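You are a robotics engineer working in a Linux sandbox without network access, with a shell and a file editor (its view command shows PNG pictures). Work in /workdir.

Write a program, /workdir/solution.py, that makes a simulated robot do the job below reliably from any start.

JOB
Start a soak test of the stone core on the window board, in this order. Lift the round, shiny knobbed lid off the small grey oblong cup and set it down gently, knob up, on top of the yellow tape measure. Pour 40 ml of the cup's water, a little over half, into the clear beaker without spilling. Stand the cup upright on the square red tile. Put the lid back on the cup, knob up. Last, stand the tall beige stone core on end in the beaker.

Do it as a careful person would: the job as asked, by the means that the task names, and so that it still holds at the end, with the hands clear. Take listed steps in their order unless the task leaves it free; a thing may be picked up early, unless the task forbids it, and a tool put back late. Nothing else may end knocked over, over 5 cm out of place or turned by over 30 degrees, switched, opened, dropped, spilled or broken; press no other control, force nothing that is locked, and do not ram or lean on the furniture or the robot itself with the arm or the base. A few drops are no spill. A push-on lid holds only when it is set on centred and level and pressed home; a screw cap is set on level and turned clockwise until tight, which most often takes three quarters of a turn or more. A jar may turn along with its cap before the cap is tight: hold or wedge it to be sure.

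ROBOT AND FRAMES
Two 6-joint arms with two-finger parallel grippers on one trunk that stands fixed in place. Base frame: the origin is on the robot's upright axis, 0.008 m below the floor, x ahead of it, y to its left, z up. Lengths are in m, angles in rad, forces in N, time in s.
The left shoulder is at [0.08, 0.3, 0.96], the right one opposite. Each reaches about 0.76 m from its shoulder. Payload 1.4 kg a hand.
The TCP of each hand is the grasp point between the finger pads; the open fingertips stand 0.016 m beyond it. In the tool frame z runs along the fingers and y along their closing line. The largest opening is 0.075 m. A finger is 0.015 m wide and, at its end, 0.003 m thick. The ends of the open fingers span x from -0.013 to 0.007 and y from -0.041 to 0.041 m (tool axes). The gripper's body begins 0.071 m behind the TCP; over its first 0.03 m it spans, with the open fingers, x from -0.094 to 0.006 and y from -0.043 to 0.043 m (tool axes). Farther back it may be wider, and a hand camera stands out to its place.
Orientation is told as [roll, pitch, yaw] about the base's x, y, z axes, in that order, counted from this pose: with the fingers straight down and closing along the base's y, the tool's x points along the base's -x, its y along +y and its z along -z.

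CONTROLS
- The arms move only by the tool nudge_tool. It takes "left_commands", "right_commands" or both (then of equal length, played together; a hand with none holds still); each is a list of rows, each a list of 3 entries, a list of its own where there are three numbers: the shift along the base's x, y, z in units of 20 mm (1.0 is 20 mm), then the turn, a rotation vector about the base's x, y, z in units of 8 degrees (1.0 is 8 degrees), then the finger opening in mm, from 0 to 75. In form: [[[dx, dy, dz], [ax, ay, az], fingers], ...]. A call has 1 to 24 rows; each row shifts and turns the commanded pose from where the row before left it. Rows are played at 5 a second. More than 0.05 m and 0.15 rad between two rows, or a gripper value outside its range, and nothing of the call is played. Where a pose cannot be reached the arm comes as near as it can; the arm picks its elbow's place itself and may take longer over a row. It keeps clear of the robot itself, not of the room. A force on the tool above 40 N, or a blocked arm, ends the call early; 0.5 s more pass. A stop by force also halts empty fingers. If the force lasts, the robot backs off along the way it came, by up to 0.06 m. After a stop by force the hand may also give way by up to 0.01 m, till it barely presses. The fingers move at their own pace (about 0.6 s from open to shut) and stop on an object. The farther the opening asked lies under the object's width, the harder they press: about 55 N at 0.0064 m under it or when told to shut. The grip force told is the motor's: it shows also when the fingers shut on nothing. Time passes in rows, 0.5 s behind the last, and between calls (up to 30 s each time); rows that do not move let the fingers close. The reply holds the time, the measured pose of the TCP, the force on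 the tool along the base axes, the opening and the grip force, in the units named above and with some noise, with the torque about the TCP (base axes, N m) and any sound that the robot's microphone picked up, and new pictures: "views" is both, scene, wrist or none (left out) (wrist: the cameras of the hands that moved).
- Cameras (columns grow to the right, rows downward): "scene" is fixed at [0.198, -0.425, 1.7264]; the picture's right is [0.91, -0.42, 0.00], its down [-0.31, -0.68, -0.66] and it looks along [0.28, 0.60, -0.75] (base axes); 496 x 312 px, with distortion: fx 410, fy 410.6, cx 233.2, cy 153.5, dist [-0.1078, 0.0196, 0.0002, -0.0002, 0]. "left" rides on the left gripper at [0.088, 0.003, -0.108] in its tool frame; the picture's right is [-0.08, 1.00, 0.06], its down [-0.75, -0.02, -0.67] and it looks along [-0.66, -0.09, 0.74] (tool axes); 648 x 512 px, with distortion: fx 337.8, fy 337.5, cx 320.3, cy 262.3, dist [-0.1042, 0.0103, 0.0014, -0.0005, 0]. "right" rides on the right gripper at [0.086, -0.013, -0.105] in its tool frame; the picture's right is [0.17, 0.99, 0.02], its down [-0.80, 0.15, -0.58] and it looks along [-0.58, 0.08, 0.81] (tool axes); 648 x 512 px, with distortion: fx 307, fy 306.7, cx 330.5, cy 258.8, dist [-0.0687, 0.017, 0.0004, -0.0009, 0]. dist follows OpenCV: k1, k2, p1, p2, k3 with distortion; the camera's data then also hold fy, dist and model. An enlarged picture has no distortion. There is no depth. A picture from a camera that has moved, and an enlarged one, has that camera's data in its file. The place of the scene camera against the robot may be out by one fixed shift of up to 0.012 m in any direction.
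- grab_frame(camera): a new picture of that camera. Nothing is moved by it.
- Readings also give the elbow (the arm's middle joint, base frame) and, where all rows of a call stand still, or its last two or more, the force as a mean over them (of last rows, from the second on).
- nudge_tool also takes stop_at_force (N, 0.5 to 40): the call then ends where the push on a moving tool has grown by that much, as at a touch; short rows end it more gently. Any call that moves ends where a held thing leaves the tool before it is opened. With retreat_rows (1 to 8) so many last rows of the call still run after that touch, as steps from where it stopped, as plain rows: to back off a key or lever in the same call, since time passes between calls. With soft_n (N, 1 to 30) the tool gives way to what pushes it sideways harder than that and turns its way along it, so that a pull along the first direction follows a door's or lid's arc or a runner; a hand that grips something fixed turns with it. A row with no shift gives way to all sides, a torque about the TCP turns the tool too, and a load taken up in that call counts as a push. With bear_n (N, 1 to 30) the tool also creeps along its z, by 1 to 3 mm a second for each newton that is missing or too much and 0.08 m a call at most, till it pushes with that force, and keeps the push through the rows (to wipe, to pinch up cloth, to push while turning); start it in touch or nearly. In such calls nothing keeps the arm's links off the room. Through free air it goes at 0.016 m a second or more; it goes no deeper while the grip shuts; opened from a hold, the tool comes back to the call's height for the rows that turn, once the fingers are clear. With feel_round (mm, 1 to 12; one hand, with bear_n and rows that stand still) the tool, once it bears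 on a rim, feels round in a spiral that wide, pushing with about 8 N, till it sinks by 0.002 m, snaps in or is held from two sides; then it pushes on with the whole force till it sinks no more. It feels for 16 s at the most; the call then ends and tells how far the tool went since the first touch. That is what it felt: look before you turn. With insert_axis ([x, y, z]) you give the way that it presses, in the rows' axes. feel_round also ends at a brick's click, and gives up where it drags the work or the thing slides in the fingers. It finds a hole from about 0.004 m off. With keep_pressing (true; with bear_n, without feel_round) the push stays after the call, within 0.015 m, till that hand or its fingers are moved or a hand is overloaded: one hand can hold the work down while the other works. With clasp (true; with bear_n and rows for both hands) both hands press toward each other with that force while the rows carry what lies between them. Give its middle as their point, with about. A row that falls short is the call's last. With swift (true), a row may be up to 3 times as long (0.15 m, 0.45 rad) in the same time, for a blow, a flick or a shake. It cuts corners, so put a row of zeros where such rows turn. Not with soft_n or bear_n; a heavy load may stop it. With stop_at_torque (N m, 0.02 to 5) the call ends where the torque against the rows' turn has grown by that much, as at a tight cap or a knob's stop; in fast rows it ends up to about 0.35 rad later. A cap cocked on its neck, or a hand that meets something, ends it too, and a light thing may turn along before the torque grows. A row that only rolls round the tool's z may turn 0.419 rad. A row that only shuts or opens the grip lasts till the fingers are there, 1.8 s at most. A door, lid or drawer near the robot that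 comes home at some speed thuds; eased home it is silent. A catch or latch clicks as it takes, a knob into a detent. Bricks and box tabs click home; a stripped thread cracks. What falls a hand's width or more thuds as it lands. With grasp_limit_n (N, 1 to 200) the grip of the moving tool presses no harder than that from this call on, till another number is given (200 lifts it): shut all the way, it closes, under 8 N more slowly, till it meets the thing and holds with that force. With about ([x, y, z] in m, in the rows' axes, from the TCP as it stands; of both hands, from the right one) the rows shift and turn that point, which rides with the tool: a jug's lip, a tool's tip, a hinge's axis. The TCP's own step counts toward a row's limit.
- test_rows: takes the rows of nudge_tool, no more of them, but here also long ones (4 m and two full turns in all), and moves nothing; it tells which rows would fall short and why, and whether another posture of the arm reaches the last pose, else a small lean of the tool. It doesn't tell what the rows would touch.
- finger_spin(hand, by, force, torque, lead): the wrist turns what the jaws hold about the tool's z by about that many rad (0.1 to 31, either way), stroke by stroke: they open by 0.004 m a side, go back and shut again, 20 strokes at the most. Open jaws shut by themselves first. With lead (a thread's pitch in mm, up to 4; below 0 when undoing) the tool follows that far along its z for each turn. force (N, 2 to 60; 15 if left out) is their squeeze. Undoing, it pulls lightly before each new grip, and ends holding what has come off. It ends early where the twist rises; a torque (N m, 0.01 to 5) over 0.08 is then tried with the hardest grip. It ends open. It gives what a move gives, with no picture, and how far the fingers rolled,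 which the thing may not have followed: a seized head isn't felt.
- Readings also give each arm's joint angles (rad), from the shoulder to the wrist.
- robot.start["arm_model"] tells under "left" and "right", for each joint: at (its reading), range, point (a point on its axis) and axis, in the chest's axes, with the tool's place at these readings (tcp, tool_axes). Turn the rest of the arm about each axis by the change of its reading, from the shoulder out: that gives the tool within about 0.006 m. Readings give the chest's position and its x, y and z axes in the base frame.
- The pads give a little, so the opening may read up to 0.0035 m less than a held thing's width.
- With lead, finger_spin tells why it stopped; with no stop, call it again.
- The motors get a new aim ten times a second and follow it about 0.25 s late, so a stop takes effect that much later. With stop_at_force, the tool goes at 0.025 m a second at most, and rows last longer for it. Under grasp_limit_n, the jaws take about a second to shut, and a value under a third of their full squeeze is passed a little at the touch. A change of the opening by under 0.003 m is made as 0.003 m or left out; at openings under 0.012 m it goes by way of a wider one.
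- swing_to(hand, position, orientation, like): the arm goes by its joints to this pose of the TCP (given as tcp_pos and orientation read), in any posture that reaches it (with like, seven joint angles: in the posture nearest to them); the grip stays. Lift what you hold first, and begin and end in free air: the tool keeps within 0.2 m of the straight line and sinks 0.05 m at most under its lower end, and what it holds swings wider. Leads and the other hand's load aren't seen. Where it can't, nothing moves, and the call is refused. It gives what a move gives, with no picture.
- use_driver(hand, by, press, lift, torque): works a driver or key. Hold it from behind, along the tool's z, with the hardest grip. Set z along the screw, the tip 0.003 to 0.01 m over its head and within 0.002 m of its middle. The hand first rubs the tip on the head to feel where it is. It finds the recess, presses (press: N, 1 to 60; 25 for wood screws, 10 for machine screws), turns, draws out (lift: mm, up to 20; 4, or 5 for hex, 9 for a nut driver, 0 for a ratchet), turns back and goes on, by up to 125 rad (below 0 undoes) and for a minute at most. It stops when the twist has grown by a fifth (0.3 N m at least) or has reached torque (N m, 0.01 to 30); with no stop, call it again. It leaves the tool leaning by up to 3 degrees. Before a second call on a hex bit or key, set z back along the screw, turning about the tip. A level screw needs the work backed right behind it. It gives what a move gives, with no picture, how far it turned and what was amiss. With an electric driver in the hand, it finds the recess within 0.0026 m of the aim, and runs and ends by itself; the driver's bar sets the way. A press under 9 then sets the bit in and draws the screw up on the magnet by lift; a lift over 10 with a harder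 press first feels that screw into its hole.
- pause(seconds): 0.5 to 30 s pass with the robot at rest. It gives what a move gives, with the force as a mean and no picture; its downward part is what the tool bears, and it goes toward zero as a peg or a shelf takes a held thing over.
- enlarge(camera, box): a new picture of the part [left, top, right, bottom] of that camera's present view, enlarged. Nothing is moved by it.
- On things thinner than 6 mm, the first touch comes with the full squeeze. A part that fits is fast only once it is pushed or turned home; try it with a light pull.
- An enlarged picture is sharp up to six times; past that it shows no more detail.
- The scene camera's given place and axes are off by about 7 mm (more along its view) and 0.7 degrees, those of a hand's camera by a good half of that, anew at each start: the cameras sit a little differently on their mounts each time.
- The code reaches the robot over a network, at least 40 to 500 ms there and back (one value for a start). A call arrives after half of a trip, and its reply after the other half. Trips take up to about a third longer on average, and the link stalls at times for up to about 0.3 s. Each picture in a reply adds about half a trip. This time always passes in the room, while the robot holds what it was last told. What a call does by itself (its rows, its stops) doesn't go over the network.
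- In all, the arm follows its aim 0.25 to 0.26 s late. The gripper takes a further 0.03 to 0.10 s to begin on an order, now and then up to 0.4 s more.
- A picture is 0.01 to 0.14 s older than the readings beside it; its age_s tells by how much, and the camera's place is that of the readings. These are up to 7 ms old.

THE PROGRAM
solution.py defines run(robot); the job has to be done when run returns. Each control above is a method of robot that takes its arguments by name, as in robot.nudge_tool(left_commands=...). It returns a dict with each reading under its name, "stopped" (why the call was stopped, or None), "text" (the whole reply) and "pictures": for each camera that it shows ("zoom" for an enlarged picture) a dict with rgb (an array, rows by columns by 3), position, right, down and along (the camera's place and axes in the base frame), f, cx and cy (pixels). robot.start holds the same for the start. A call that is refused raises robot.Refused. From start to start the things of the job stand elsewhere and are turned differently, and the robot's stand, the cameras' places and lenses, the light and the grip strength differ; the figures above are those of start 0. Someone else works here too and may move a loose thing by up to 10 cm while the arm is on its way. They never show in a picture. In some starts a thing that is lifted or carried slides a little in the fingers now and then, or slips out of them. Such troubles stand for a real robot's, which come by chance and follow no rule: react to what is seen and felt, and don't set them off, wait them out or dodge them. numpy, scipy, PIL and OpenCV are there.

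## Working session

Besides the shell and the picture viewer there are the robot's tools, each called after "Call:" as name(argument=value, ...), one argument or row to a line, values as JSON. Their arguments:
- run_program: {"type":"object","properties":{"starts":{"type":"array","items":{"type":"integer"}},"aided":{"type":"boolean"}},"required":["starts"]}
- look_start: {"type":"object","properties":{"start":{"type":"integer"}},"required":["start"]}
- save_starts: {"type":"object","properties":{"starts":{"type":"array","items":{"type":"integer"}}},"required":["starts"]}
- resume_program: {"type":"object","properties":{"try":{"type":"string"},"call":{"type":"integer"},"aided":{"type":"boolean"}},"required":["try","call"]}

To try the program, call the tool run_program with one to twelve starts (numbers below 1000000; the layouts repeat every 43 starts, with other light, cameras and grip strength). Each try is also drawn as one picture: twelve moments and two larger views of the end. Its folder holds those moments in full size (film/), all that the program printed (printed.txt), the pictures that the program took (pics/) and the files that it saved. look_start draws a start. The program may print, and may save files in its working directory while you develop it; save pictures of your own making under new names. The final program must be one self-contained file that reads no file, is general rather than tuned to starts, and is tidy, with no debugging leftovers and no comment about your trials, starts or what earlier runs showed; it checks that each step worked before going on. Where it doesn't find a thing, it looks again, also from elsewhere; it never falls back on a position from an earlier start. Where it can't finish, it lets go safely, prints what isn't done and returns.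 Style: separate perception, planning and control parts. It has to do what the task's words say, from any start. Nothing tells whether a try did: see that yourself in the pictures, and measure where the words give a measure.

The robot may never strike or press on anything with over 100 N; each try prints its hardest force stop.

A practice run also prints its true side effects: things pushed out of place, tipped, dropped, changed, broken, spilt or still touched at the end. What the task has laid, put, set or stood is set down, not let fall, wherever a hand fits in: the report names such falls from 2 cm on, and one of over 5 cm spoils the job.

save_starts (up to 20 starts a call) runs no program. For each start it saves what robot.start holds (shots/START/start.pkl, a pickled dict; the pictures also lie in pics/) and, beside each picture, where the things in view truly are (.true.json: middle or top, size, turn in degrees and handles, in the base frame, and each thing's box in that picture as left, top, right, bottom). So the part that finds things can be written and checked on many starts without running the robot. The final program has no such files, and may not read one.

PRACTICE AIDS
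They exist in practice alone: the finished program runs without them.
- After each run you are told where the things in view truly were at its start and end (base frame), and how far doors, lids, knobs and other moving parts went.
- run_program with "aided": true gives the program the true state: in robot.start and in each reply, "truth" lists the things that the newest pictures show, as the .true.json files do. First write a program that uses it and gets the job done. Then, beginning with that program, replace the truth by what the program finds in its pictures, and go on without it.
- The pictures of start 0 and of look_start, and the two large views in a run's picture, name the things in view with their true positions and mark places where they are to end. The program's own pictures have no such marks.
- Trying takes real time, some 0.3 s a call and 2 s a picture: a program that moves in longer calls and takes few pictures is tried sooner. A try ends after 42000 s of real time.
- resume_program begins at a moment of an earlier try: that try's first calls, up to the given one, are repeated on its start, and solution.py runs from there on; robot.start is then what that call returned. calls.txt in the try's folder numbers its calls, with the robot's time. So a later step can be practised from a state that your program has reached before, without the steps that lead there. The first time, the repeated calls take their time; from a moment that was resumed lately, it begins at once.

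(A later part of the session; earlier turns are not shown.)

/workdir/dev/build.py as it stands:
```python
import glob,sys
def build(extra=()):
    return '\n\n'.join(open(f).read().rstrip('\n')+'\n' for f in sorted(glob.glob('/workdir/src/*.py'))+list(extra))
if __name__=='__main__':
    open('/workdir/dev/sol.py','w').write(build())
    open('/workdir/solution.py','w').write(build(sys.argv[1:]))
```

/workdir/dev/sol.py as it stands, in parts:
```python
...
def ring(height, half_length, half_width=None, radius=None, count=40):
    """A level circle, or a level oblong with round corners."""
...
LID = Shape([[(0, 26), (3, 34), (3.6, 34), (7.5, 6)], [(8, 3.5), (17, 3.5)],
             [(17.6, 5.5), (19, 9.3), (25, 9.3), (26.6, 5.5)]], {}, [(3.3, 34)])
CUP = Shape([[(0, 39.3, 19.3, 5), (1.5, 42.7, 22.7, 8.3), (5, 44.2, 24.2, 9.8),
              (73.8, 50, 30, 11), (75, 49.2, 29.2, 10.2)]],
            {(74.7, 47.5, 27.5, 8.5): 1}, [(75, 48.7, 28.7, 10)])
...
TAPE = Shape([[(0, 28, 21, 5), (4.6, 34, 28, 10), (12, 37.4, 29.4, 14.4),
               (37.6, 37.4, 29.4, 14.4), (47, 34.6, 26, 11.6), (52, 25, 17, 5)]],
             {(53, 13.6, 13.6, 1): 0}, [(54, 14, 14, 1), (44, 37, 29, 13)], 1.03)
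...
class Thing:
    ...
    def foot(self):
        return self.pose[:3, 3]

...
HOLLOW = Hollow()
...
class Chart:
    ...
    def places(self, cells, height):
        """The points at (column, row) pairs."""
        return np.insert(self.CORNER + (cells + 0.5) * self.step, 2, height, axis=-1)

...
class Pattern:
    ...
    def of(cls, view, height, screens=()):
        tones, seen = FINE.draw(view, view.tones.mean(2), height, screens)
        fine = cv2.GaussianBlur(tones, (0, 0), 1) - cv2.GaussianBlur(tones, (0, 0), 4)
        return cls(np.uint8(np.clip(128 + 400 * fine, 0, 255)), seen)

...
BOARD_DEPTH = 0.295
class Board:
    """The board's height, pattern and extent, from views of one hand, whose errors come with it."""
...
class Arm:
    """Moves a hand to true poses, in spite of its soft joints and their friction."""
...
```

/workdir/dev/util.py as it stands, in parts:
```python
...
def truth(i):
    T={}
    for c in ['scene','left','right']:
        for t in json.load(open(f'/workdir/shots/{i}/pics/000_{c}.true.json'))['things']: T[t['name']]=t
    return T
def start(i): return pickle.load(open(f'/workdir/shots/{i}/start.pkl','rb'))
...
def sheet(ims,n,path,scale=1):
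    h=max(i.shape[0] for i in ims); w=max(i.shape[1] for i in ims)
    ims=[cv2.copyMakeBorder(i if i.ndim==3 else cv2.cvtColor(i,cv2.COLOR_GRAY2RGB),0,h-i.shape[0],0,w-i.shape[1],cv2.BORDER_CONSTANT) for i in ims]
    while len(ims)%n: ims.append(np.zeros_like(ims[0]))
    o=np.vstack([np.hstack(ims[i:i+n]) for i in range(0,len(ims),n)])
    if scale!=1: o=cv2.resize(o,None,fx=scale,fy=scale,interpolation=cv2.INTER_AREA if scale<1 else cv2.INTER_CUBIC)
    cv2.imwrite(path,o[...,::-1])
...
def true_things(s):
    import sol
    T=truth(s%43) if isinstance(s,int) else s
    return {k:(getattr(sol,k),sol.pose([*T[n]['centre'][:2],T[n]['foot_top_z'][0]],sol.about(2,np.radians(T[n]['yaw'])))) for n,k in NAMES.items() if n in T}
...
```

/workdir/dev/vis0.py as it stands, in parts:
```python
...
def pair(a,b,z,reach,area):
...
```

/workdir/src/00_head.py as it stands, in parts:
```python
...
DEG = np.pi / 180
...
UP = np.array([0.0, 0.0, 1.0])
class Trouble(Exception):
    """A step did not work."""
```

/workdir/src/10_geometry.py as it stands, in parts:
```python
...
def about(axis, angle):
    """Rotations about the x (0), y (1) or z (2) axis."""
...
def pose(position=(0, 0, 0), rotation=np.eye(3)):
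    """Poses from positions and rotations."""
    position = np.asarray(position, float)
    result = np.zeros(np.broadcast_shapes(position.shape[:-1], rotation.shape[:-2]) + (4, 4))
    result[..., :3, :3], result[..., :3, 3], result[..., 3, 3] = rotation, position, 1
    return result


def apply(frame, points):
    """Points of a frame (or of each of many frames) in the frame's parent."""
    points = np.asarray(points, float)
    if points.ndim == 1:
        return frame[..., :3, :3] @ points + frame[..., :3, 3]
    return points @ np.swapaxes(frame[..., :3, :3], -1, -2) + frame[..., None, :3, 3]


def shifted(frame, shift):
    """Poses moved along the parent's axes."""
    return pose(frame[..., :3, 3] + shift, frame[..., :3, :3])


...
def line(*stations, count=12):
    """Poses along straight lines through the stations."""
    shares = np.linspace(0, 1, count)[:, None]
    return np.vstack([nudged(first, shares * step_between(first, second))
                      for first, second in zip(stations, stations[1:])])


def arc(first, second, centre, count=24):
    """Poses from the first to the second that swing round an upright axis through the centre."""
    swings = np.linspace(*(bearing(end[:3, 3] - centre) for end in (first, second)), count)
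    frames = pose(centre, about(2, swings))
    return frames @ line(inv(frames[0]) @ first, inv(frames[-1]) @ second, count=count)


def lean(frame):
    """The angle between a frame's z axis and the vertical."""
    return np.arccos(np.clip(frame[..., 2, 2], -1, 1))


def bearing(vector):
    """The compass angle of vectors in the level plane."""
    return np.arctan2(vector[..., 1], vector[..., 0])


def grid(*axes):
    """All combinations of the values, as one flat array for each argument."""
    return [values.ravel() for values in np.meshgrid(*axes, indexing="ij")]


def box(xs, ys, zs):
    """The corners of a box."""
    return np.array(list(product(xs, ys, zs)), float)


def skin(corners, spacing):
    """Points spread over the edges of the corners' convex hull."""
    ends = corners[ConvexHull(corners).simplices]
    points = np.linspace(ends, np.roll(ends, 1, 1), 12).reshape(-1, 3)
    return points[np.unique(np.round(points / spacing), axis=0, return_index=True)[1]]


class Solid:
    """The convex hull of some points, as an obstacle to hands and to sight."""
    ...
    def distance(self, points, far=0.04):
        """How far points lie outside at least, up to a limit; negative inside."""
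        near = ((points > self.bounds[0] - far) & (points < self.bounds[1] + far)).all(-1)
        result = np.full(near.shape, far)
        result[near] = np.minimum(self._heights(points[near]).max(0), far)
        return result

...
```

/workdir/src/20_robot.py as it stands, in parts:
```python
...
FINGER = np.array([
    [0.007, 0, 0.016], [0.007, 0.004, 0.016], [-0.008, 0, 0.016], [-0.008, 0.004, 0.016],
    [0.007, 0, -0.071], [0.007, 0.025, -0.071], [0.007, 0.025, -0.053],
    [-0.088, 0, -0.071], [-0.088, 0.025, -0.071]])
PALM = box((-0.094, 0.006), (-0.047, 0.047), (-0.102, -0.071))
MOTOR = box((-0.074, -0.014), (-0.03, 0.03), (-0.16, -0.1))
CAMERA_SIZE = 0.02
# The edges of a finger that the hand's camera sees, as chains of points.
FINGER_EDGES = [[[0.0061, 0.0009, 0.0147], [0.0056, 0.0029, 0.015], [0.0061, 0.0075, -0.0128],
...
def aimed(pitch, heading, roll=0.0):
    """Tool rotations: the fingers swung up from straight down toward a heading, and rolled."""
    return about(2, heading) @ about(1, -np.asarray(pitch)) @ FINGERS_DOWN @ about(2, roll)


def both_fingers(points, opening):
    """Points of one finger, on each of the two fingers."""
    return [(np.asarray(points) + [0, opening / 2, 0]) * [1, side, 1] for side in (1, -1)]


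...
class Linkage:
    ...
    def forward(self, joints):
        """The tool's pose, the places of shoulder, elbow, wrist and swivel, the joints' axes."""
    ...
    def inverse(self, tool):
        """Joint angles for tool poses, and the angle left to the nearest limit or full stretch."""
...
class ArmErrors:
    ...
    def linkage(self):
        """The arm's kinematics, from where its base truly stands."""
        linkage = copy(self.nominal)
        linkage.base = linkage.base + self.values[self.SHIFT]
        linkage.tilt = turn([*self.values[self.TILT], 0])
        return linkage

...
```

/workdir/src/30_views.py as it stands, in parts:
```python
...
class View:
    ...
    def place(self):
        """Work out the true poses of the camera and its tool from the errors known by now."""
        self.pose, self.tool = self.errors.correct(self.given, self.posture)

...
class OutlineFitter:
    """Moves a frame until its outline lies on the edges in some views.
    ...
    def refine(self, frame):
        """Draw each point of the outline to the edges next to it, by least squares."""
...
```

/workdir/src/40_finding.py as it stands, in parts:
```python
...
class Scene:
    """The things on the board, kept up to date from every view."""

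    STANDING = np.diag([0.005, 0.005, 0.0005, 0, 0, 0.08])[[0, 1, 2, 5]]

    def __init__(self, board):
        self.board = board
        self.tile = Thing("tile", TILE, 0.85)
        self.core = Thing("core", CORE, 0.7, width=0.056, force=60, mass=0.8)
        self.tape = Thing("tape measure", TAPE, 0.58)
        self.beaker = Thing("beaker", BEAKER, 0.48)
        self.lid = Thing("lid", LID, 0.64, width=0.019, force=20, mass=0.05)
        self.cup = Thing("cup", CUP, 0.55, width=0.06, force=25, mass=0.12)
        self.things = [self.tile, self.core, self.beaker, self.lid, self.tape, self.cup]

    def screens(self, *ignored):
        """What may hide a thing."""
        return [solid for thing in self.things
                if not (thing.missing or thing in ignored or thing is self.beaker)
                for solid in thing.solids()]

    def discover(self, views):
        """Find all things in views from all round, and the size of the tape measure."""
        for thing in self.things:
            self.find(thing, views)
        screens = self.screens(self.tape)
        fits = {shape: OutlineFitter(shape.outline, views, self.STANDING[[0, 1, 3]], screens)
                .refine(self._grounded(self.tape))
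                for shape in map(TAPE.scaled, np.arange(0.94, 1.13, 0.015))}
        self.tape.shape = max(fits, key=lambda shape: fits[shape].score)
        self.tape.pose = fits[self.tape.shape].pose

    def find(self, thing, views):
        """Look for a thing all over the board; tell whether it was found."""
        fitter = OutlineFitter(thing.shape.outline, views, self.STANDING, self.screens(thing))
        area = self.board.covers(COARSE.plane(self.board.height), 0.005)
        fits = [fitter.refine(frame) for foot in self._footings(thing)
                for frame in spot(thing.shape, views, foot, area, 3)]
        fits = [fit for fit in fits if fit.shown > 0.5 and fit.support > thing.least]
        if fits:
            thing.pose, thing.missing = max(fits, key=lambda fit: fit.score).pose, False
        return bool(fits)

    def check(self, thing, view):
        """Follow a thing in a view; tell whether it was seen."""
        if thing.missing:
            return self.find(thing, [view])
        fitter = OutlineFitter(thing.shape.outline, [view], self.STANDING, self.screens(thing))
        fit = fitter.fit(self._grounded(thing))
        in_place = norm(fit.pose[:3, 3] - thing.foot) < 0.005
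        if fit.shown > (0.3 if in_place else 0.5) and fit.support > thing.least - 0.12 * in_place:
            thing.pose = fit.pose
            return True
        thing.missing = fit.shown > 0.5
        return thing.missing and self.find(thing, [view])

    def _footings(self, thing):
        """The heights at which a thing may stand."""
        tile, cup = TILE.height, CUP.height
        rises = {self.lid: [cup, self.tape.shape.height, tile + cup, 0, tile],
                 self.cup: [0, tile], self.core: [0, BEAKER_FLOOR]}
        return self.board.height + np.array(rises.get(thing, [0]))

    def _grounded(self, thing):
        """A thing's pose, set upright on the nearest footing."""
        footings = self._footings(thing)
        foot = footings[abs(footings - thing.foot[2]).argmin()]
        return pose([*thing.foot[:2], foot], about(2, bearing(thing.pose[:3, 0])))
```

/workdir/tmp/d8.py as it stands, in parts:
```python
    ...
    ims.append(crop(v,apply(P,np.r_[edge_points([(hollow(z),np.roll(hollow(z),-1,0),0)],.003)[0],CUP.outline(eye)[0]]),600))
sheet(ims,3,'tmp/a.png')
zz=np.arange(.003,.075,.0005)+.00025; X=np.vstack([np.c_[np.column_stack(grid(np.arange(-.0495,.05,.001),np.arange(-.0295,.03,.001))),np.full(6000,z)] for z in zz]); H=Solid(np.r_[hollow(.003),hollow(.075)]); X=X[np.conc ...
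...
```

```bash
cd /workdir && python3 - <<'E'
p='src/40_finding.py'; s=open(p).read()
s=s.replace('''        for thing in self.things:
            self.find(thing, views)
''','''        for thing in 2 * self.things:
            if thing.missing:
                self.find(thing, views)
''').replace("[self.tile, self.core, self.beaker, self.lid, self.tape, self.cup]","[self.lid, self.cup, self.tape, self.core, self.beaker, self.tile]")
s=s.replace('''    STANDING = np.diag([0.005, 0.005, 0.0005, 0, 0, 0.08])[[0, 1, 2, 5]]

''','')
s=s.replace('''        screens = self.screens(self.tape)
        fits = {shape: OutlineFitter(shape.outline, views, self.STANDING[[0, 1, 3]], screens)
                .refine(self._grounded(self.tape))
                for shape in map(TAPE.scaled, np.arange(0.94, 1.13, 0.015))}
''','''        fits = {}
        for self.tape.shape in map(TAPE.scaled, np.arange(0.94, 1.13, 0.015)):
            fits[self.tape.shape] = self._fitter(self.tape, views).refine(self._grounded(self.tape))
''')
s=s.replace('''        fitter = OutlineFitter(thing.shape.outline, views, self.STANDING, self.screens(thing))
''','''        fitter = self._fitter(thing, views)
''').replace('''        fitter = OutlineFitter(thing.shape.outline, [view], self.STANDING, self.screens(thing))
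        fit = fitter.fit(self._grounded(thing))''','''        fit = self._fitter(thing, [view]).fit(self._grounded(thing))''')
s=s.replace('''    def _footings(''','''    def _fitter(self, thing, views):
        freedoms = np.diag([0.005, 0.005, 0.0003, 0, 0, 0 if thing.shape.round else 0.08])
        return OutlineFitter(thing.shape.outline, views, freedoms, self.screens(thing))

    def _footings(''')
s=s.replace('''    def discover(''','''    def obstacles(self, *ignored):
        """What a hand has to keep clear of. A missing thing may stand anywhere near its place."""
        frame, tall = self.board.frame, (-0.4, 0.9)
        left = max(apply(inv(frame) @ thing.pose, thing.shape.corners)[:, 1].max()
                   for thing in self.things)
        board = box((-0.005, 0.5), (0, 1.4), (-0.4, 0))
        window = box((BOARD_DEPTH, 0.6), (0, 1.4), tall)
        reveal = np.r_[box([0.04], (-0.7, 0.02), tall), box([0.3], (-0.7, 0.14), tall)]
        clutter = box((0.02, 0.3), (left + 0.005, 1.4), (0, 0.27))
        solids = [Solid(apply(frame, part)) for part in (board, window, reveal, clutter)]
        for thing in self.things:
            if thing.missing:
                around = np.r_[ring(0, 0.13, count=12), ring(thing.shape.height, 0.13, count=12)]
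                solids.append(Solid(thing.foot + around))
            elif thing not in ignored:
                solids += thing.solids()
        return solids

    def discover(''')
open(p,'w').write(s)
E
cat > src/50_planning.py <<'E'
# ======================================================================================
# Planning
# ======================================================================================

SPINS = pose(rotation=about(2, np.arange(0, 360, 10) * DEG))
STAND_OFF = 0.075
NO_CARGO = np.zeros((0, 3))


def backed(tools, distance=STAND_OFF):
    """Tool poses drawn back along their fingers."""
    return shifted(tools, -distance * tools[..., :3, 2])


def same_poses(thing):
    """The poses in which a thing looks just as it stands."""
    return thing.pose @ SPINS[::1 if thing.shape.round else len(SPINS) // 2]


def grasps(shape):
    """The tool's poses in a thing's frame for holding it, each with a cost."""
    if shape is LID:
        pitches = np.arange(20, 71, 5)
        tools = backed(pose(0.022 * UP, aimed(pitches * DEG, 0)), 0.009)
        return zip(tools, ((pitches - 35) / 25)**2)
    if shape is CUP:
        pitches, offsets = grid(np.arange(0, 71, 10), [-0.025, 0, 0.02])
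        tools = pose(np.outer(offsets, [1, 0, 0]) + 0.057 * UP, aimed(pitches * DEG, 0))
        return zip(tools, ((pitches - 40) / 50)**2 + (offsets / 0.035)**2)
    pitches, heights = grid(np.arange(30, 91, 10), [0.116, 0.128])
    tools = pose(np.outer(heights, UP), aimed(pitches * DEG, 0))
    return zip(tools, ((pitches - 50) / 50)**2 + (heights - 0.116) / 0.04)


def pouring(beaker, side, heading, veer, tilt):
    """The cup's poses with its lip just over the beaker's rim, and the lip's places.

    It is tilted toward a side of its own, which points to a heading; that veers as it tilts.
    """
    side, heading, tilt = np.broadcast_arrays(side, heading + veer * (1 - tilt), tilt)
    rotation = about(2, heading) @ about(1, tilt) @ about(2, -side)
    lip = HOLLOW.rim[(about(2, side)[..., 0] @ HOLLOW.rim.T).argmax(-1)]
    frames = pose(beaker.top - 0.01 * about(2, heading)[..., 0], rotation) @ pose(-lip)
    points = apply(frames, np.linspace(lip, lip * [0.93, 0.88, 0], 12, axis=-2)) - beaker.top
    outside = np.maximum(norm(points[..., :2], axis=-1) - 0.045, 0)
    frames = shifted(frames, UP * (0.009 - (points[..., 2] + outside).min(-1, keepdims=True)))
    return frames


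class Planner:
    """Weighs poses and ways for a hand and its cargo among obstacles."""

    def __init__(self, arm, obstacles, opening, cargo=NO_CARGO):
        self.linkage = arm.errors.linkage
        column = self.linkage.base + np.r_[ring(-0.3, 0.06, count=12), ring(0.1, 0.06, count=12)]
        self.obstacles = [*obstacles, Solid(DECK), Solid(column)]
        camera = np.linspace(arm.mount[:3, 3], [0.02, 0, -0.125], 3)
        self.points = np.vstack([*both_fingers(np.r_[FINGER, skin(FINGER, 0.03)], opening),
                                 skin(PALM, 0.04), skin(MOTOR, 0.06), cargo, camera])
        self.radii = np.r_[np.zeros(len(self.points) - 3), [CAMERA_SIZE] * 3, [ARM_SIZE] * 4]

    def _clearance(self, tools, joints):
        _, elbow, wrist, swivel = np.moveaxis(self.linkage.forward(joints)[1], -2, 0)
        links = np.stack([swivel, wrist, (3 * wrist + elbow) / 4, (wrist + elbow) / 2], -2)
        points = np.float32(np.concatenate([apply(tools, self.points), links], -2))
        distances = np.min([solid.distance(points, 0.07) for solid in self.obstacles], 0)
        return (distances - self.radii).min(-1)

    def costs(self, paths, extra=0.0, most=40):
        """What each path costs in closeness to joint limits and obstacles; inf if it won't do.

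        Only the most promising paths are tested for obstacles, more only if none of these do.
        """
        joints, spare = self.linkage.inverse(paths)
        spare = spare.min(-1)
        strain = np.where(spare > 0.02, extra + (0.08 / np.maximum(spare, 0.02))**2, np.inf)
        strain += 0.1 * (joints[..., 4:]**2).sum(-1).mean(-1)
        costs, order = np.full(len(paths), np.inf), np.argsort(strain)[:np.isfinite(strain).sum()]
        for first in range(0, len(order), most):
            some = order[first:first + most]
            if strain[some[0]] > costs.min() - 1:
                break
            room = self._clearance(paths[some], joints[some]).min(-1)
            costs[some] = np.where(room > 0.004, strain[some] + (0.016 / room)**2, np.inf)
        return costs

    def best(self, paths, extra=0.0):
        """The number of the cheapest path, and its cost."""
        costs = self.costs(paths, extra)
        return costs.argmin(), costs.min()

    def stance(self, frames, grasp, rise):
        """Which of a thing's poses is best for taking it up or setting it down, and the cost."""
        tools = frames @ grasp
        stations = [backed(tools), backed(tools, STAND_OFF / 2), tools,
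                    shifted(tools, UP * rise / 2), shifted(tools, UP * rise)]
        best, cost = self.best(np.stack(stations, 1))
        return frames[best], cost

    def pour(self, beaker, grasp):
        """The side, heading and veer for pouring with a grasp, and the cost."""
        corners = np.array([30, 45, 60, 120, 135, 150]) * DEG
        ways = np.column_stack(grid(np.r_[corners, -corners], np.arange(0, 360, 20) * DEG,
                                    [-0.7, 0, 0.7]))
        tilts = np.array([0, 30, 50, 69]) * DEG
        best, cost = self.best(pouring(beaker, *ways.T[..., None], tilts) @ grasp,
                               0.5 * (abs(ways[:, 0]) > 90 * DEG))
        return ways[best], cost

    def route(self, start, goal):
        """A clear path, straight or else lifted and drawn in toward the arm's base."""
        paths = [self._detour(start, goal, lift, pull)
                 for lift in (-1, 0, 0.03, 0.06, 0.1, 0.15) for pull in (0, 0.05, 0.12, 0.22)]
        runs = [np.r_[0, norm(np.diff(path[:, :3, 3], axis=0), axis=1).cumsum()] for path in paths]
        best, least = None, np.inf
        for path, run in sorted(zip(paths, runs), key=lambda pair: pair[1][-1]):
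            if run[-1] < least and (cost := run[-1] + self._risk(path, run)) < least:
                best, least = path, cost
        if best is None:
            raise Trouble("there is no clear way for the hand")
        return best

    def _detour(self, start, goal, lift, pull):
        base, height = self.linkage.base, max(start[2, 3], goal[2, 3]) + lift
        outward = [(end[:3, 3] - base) * [1, 1, 0] for end in (start, goal)]
        radius = max(norm(outward, axis=1).max() - pull, 0.25)
        first, second = (shifted(end, UP * max(height - end[2, 3], 0)
                                 + out * min(radius / norm(out) - 1, 0))
                         for end, out in zip((start, goal), outward))
        return np.vstack([line(start, first, count=8), arc(first, second, base),
                          line(second, goal, count=8)])

    def _risk(self, path, run):
        """A path has to have room, less so near its ends if these are tight."""
        joints, spare = self.linkage.inverse(path)
        if spare.min() < min(0.02, spare[0], spare[-1]) - 0.005 or np.ptp(joints, axis=0).max() > 4:
            return np.inf
        room = self._clearance(path, joints)
        wanted = np.minimum(np.minimum(room[0] + run / 4, room[-1] + (run[-1] - run) / 4), 0.027)
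        if (room < np.minimum(wanted - 0.008, 0.006)).any():
            return np.inf
        return 25 * (wanted - room).max()
E
python3 - <<'E'
p='src/20_robot.py'; s=open(p).read()
s=s.replace("CAMERA_SIZE = 0.02\n","CAMERA_SIZE, ARM_SIZE = 0.02, 0.04\nDECK = box((-0.3, 0.16), (-0.45, 0.45), (0, 0.9))\n")
open(p,'w').write(s)
E
python3 dev/build.py dev/ex6.py
cat >> dev/util.py <<'E'
def true_scene(s):
    import sol,types
    T=truth(s%43); B=sol.Board.__new__(sol.Board); B.height=T['gauging cup']['foot_top_z'][0]
    c=np.array([t['centre'] for n,t in T.items() if n.startswith('scrap')] or [t['centre'] for n,t in T.items() if n.startswith('yello')])[0]; l=np.array(T['laser level']['centre']); loc=np.array([.143,.105,0] if any(n.startswith('scrap') for n in T) else [.045,.159,0])
    R=sol.about(2,sol.bearing(l-c)-sol.bearing(np.array([.142,.926,0])-loc)); o=c-R@loc; B.frame=sol.pose([*o[:2],B.height],R); S=sol.Scene(B)
    for k,(sh,P) in true_things(s).items(): t=getattr(S,k.lower()); t.pose=P; t.missing=False
    return S
def arm(s,side):
    import sol,types
    return sol.Arm(types.SimpleNamespace(start=start(s%43)),side)
E
cat > tmp/p1.py <<'E'
import sys,time; sys.path.insert(0,'/workdir/dev')
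from util import *; from sol import *
np.set_printoptions(precision=2,suppress=True,linewidth=200)
def pit(g): return int(round(180-lean(g)/DEG))
def tr(S,A,th,target,rise,op,pour=False):
    P=Planner(A,S.obstacles(th),op); best=(np.inf,); mins=np.full(3,np.inf)
    for g,c in grasps(th.shape):
        f,a=P.stance(same_poses(th),g,.08); f2,b=P.stance(pose(target)@SPINS,g,rise); w,d=0,0
        if pour and np.isfinite(a+b): w,d=Planner(A,S.obstacles(th),.06,apply(inv(g),CUP.corners[::1])).pour(S.beaker,g)
        mins=np.minimum(mins,[a,b,d])
        if a+b+c+d<best[0]: best=(a+b+c+d,pit(g),a,b,d,f2,w,g)
    if len(best)==1: th.pose=pose(target); return 'FAIL %s'%mins
    th.pose=best[5]; return '%d° %.1f %.1f'%best[1:4]+(' pour %.1f %s off %d'%(best[4],np.int32(best[6]/DEG),best[7][0,3]*1000) if pour else '')
for s in range(33):
    S=true_scene(s); A=arm(s,'left'); t=time.process_time()
    print(s,'|',tr(S,A,S.lid,S.tape.top,.04,.045),'|',tr(S,A,S.cup,S.tile.top,.06,.075,True),'|',tr(S,A,S.lid,S.cup.top,.04,.045),'|',tr(S,A,S.core,S.beaker.foot+.003*UP,.11,.075),'| %.1fs'%(time.process_time()-t))
E
OMP_NUM_THREADS=1 python3 tmp/p1.py
```

```text
0 | 40° 1.9 1.5 | 30° 5.1 0.3 pour 4.5 [59 59  0] off -25 | 30° 1.5 1.7 | 80° 0.3 0.3 | 0.2s
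1 | 35° 1.8 1.7 | FAIL [inf 0.3 0. ] | 35° 1.7 1.7 | 60° 0.4 0.4 | 0.2s
2 | 30° 1.7 1.7 | 20° 0.8 0.6 pour 4.2 [-59 260  40] off -25 | 30° 1.7 1.7 | 60° 0.3 0.4 | 0.5s
3 | 45° 1.8 1.7 | FAIL [inf 0.3 0. ] | 30° 1.7 1.7 | 70° 0.5 0.3 | 0.2s
4 | 35° 1.8 1.5 | FAIL [inf 0.3 0. ] | 30° 1.5 1.7 | 60° 0.3 0.4 | 0.2s
5 | 40° 1.8 1.6 | FAIL [inf 0.3 0. ] | 30° 1.5 1.7 | 70° 0.4 0.3 | 0.2s
6 | 65° 1.7 1.6 | FAIL [inf 0.3 0. ] | 50° 1.9 1.8 | FAIL [ inf 0.31 0.  ] | 0.1s
7 | 40° 1.9 1.8 | 30° 0.6 0.3 pour 4.3 [59 80  0] off 0 | 30° 1.7 1.7 | 60° 0.4 0.4 | 0.5s
8 | 40° 1.8 1.5 | FAIL [inf 0.3 0. ] | 30° 1.5 1.7 | 70° 0.3 0.3 | 0.2s
9 | 40° 1.9 1.7 | 60° 0.8 0.3 pour 4.2 [-59 280   0] off 0 | 30° 1.6 1.7 | 80° 0.7 0.3 | 0.3s
10 | 35° 1.8 1.6 | 50° 0.6 0.3 pour 4.3 [ 29  80 -40] off 0 | 30° 1.6 1.7 | 70° 0.3 0.3 | 0.5s
11 | 50° 1.9 1.8 | FAIL [ inf 0.33 0.  ] | 45° 1.9 1.8 | FAIL [ inf 0.47 0.  ] | 0.1s
12 | 50° 1.9 1.7 | 60° 0.3 0.3 pour 4.5 [-59 260  40] off 0 | 40° 1.7 1.9 | 80° 0.6 0.7 | 0.3s
13 | 45° 1.9 1.6 | FAIL [ inf 0.31 0.  ] | 30° 1.5 1.7 | 60° 0.3 0.4 | 0.2s
14 | 35° 1.8 1.6 | 50° 1.3 0.3 pour 4.3 [-59 280   0] off 20 | 30° 1.6 1.7 | 70° 0.3 0.3 | 0.5s
15 | 35° 1.8 1.7 | 50° 6.7 0.3 pour 4.1 [-59 280   0] off 20 | 30° 1.7 1.7 | 60° 0.3 0.4 | 0.3s
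16 | 35° 1.8 1.5 | 50° 0.5 0.3 pour 4.1 [ 59  80 -40] off 0 | 30° 1.5 1.7 | 60° 0.3 0.4 | 0.5s
17 | 50° 1.8 1.6 | FAIL [inf 0.3 0. ] | 45° 1.6 1.8 | 80° 0.5 0.3 | 0.1s
18 | 30° 1.7 1.7 | 40° 0.3 0.3 pour 4.3 [-59 260   0] off 0 | 30° 1.7 1.7 | 70° 0.3 0.3 | 0.6s
19 | 35° 1.8 1.7 | 40° 0.4 0.3 pour 4.2 [59 59  0] off 0 | 30° 1.7 1.7 | 60° 0.3 0.4 | 0.5s
20 | 30° 1.8 1.7 | 40° 0.4 0.3 pour 4.2 [ 59  80 -40] off 0 | 35° 1.8 1.7 | 70° 0.4 0.3 | 0.6s
21 | 30° 1.8 1.7 | 50° 0.3 0.3 pour 4.1 [-29 300  40] off 0 | 30° 1.7 1.7 | 60° 0.3 0.4 | 0.6s
22 | 40° 1.9 1.6 | 50° 0.5 0.3 pour 4.3 [-45 260  40] off 0 | 35° 1.6 1.7 | 80° 0.4 0.3 | 0.5s
23 | 50° 1.8 1.6 | FAIL [ inf 0.31 0.  ] | 45° 1.6 1.9 | 80° 0.5 0.3 | 0.1s
24 | 35° 1.8 1.6 | 50° 0.3 0.3 pour 4.3 [59 59 40] off 0 | 35° 1.6 1.7 | 70° 0.4 0.3 | 0.6s
25 | 30° 1.7 1.6 | 40° 2.2 0.3 pour 4.8 [-59 260   0] off 20 | 30° 1.6 1.7 | 60° 0.4 0.4 | 0.2s
26 | 40° 1.9 1.6 | 40° 4.1 0.3 pour 4.3 [45 80  0] off 20 | 30° 1.5 1.7 | 60° 0.4 0.4 | 0.3s
27 | 40° 1.8 1.6 | 30° 1.6 0.3 pour 4.3 [59 59  0] off -25 | 30° 1.6 1.7 | 70° 0.4 0.3 | 0.3sTraceback (most recent call last):
  File "/workdir/tmp/p1.py", line 15, in <module>
    S=true_scene(s); A=arm(s,'left'); t=time.process_time()
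  File "/workdir/dev/util.py", line 83, in true_scene
    c=np.array([t['centre'] for n,t in T.items() if n.startswith('scrap')] or [t['centre'] for n,t in T.items() if n.startswith('yello')])[0]; l=np.array(T['laser level']['centre']); loc=np.array([.143,.105,0] if any(n.startswith('scrap') for n in T) else [.045,.159,0])
                                                                                                                                                          ~^^^^^^^^^^^^^^^
KeyError: 'laser level'
```

```bash
cd /workdir && python3 - <<'E'
p='dev/util.py'; s=open(p).read()
s=s.replace("l=np.array(T['laser level']['centre']);","l=np.array(T['laser level']['centre']) if 'laser level' in T else c+[0,.82,0];")
open(p,'w').write(s)
E
cat > tmp/p2.py <<'E'
import sys,time; sys.path.insert(0,'/workdir/dev')
from util import *; from sol import *
np.set_printoptions(precision=2,suppress=True,linewidth=200); ims=[]
for s in range(33):
    S=true_scene(s); S.lid.pose=pose(S.tape.top); o=[]
    for side in ('left','right'):
        A=arm(s,side); P=Planner(A,S.obstacles(S.cup),.075); P0=Planner(A,[],.075)
        o.append([min(p.stance(same_poses(S.cup),g,.08)[1] for g,c in grasps(CUP)) for p in (P,P0)])
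    d=S.cup.foot-arm(s,'left').linkage.base; rel=((bearing(S.cup.pose[:3,0])-bearing(d))/DEG+90)%180-90
    print(s,'r %.2f rel %d'%(norm(d[:2]),rel),np.ravel(o))
    if o[0][0]>3:
        im=np.full((300,360,3),255,np.uint8); px=lambda X: np.int32(np.c_[(.55-X[:,1])*400,(.8-X[:,0])*400])
        cv2.polylines(im,[px(apply(S.board.frame,[[0,0,0],[.295,.12,0],[.295,1,0],[0,1,0]]))],True,(150,150,150))
        for t,c in zip(S.things,[(200,200,200),(0,0,0),(220,180,0),(150,100,50),(0,150,255),(200,0,0)]): cv2.polylines(im,[cv2.convexHull(px(apply(t.pose,t.shape.corners)))],True,c,2)
        for y in (.3,-.3): cv2.polylines(im,[px(np.array([[.06,y],S.cup.foot[:2]]))],False,(0,200,0))
        cv2.putText(im,str(s),(5,20),0,.7,(0,0,0)); ims.append(im)
sheet(ims,5,'tmp/a.png')
E
OMP_NUM_THREADS=1 python3 tmp/p2.py
```

```text
0 r 0.52 rel -37 [5.1  0.39 1.25 0.61]
1 r 0.48 rel -74 [ inf  inf 0.35 0.35]
2 r 0.45 rel -28 [0.75 0.34 2.66 1.2 ]
3 r 0.53 rel -68 [ inf 1.72  inf 0.59]
4 r 0.49 rel 65 [ inf 0.61  inf 0.3 ]
5 r 0.50 rel -80 [ inf  inf 0.32 0.32]
6 r 0.65 rel 68 [ inf  inf 0.33 0.31]
7 r 0.51 rel -1 [0.45 0.3   inf  inf]
8 r 0.50 rel 73 [ inf  inf 0.51 0.31]
9 r 0.52 rel 60 [0.83 0.6  0.31 0.31]
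10 r 0.47 rel 65 [0.61 0.61 0.31 0.31]
11 r 0.59 rel 86 [ inf  inf 0.37 0.34]
12 r 0.58 rel 6 [0.3  0.3  0.55 0.55]
13 r 0.55 rel 34 [ inf 0.37  inf 0.36]
14 r 0.48 rel -43 [1.25 0.41  inf 0.97]
15 r 0.48 rel 74 [6.71 6.71 0.3  0.3 ]
16 r 0.49 rel 49 [0.47 0.46 0.34 0.33]
17 r 0.57 rel 85 [ inf  inf 0.31 0.31]
18 r 0.43 rel 8 [0.3  0.3  3.97 1.2 ]
19 r 0.48 rel 33 [0.37 0.36 0.43 0.43]
20 r 0.46 rel -43 [0.41 0.41 0.44 0.44]
21 r 0.46 rel 26 [0.34 0.34 0.48 0.45]
22 r 0.52 rel 44 [0.43 0.43 0.36 0.36]
23 r 0.57 rel -58 [ inf 0.69 4.09 0.67]
24 r 0.47 rel -4 [0.3 0.3 inf inf]
25 r 0.43 rel -75 [2.21 2.01 0.34 0.33]
26 r 0.51 rel -43 [4.1  0.42  inf  inf]
27 r 0.50 rel 13 [1.6  0.31  inf 0.57]
28 r 0.60 rel 70 [ inf  inf 0.37 0.31]
29 r 0.68 rel 35 [3.81 1.12 1.23 0.33]
30 r 0.40 rel -43 [0.42 0.39 1.25 0.76]
31 r 0.55 rel 45 [0.76 0.45 0.61 0.34]
32 r 0.56 rel 36 [ inf 0.38 2.92 0.35]
```

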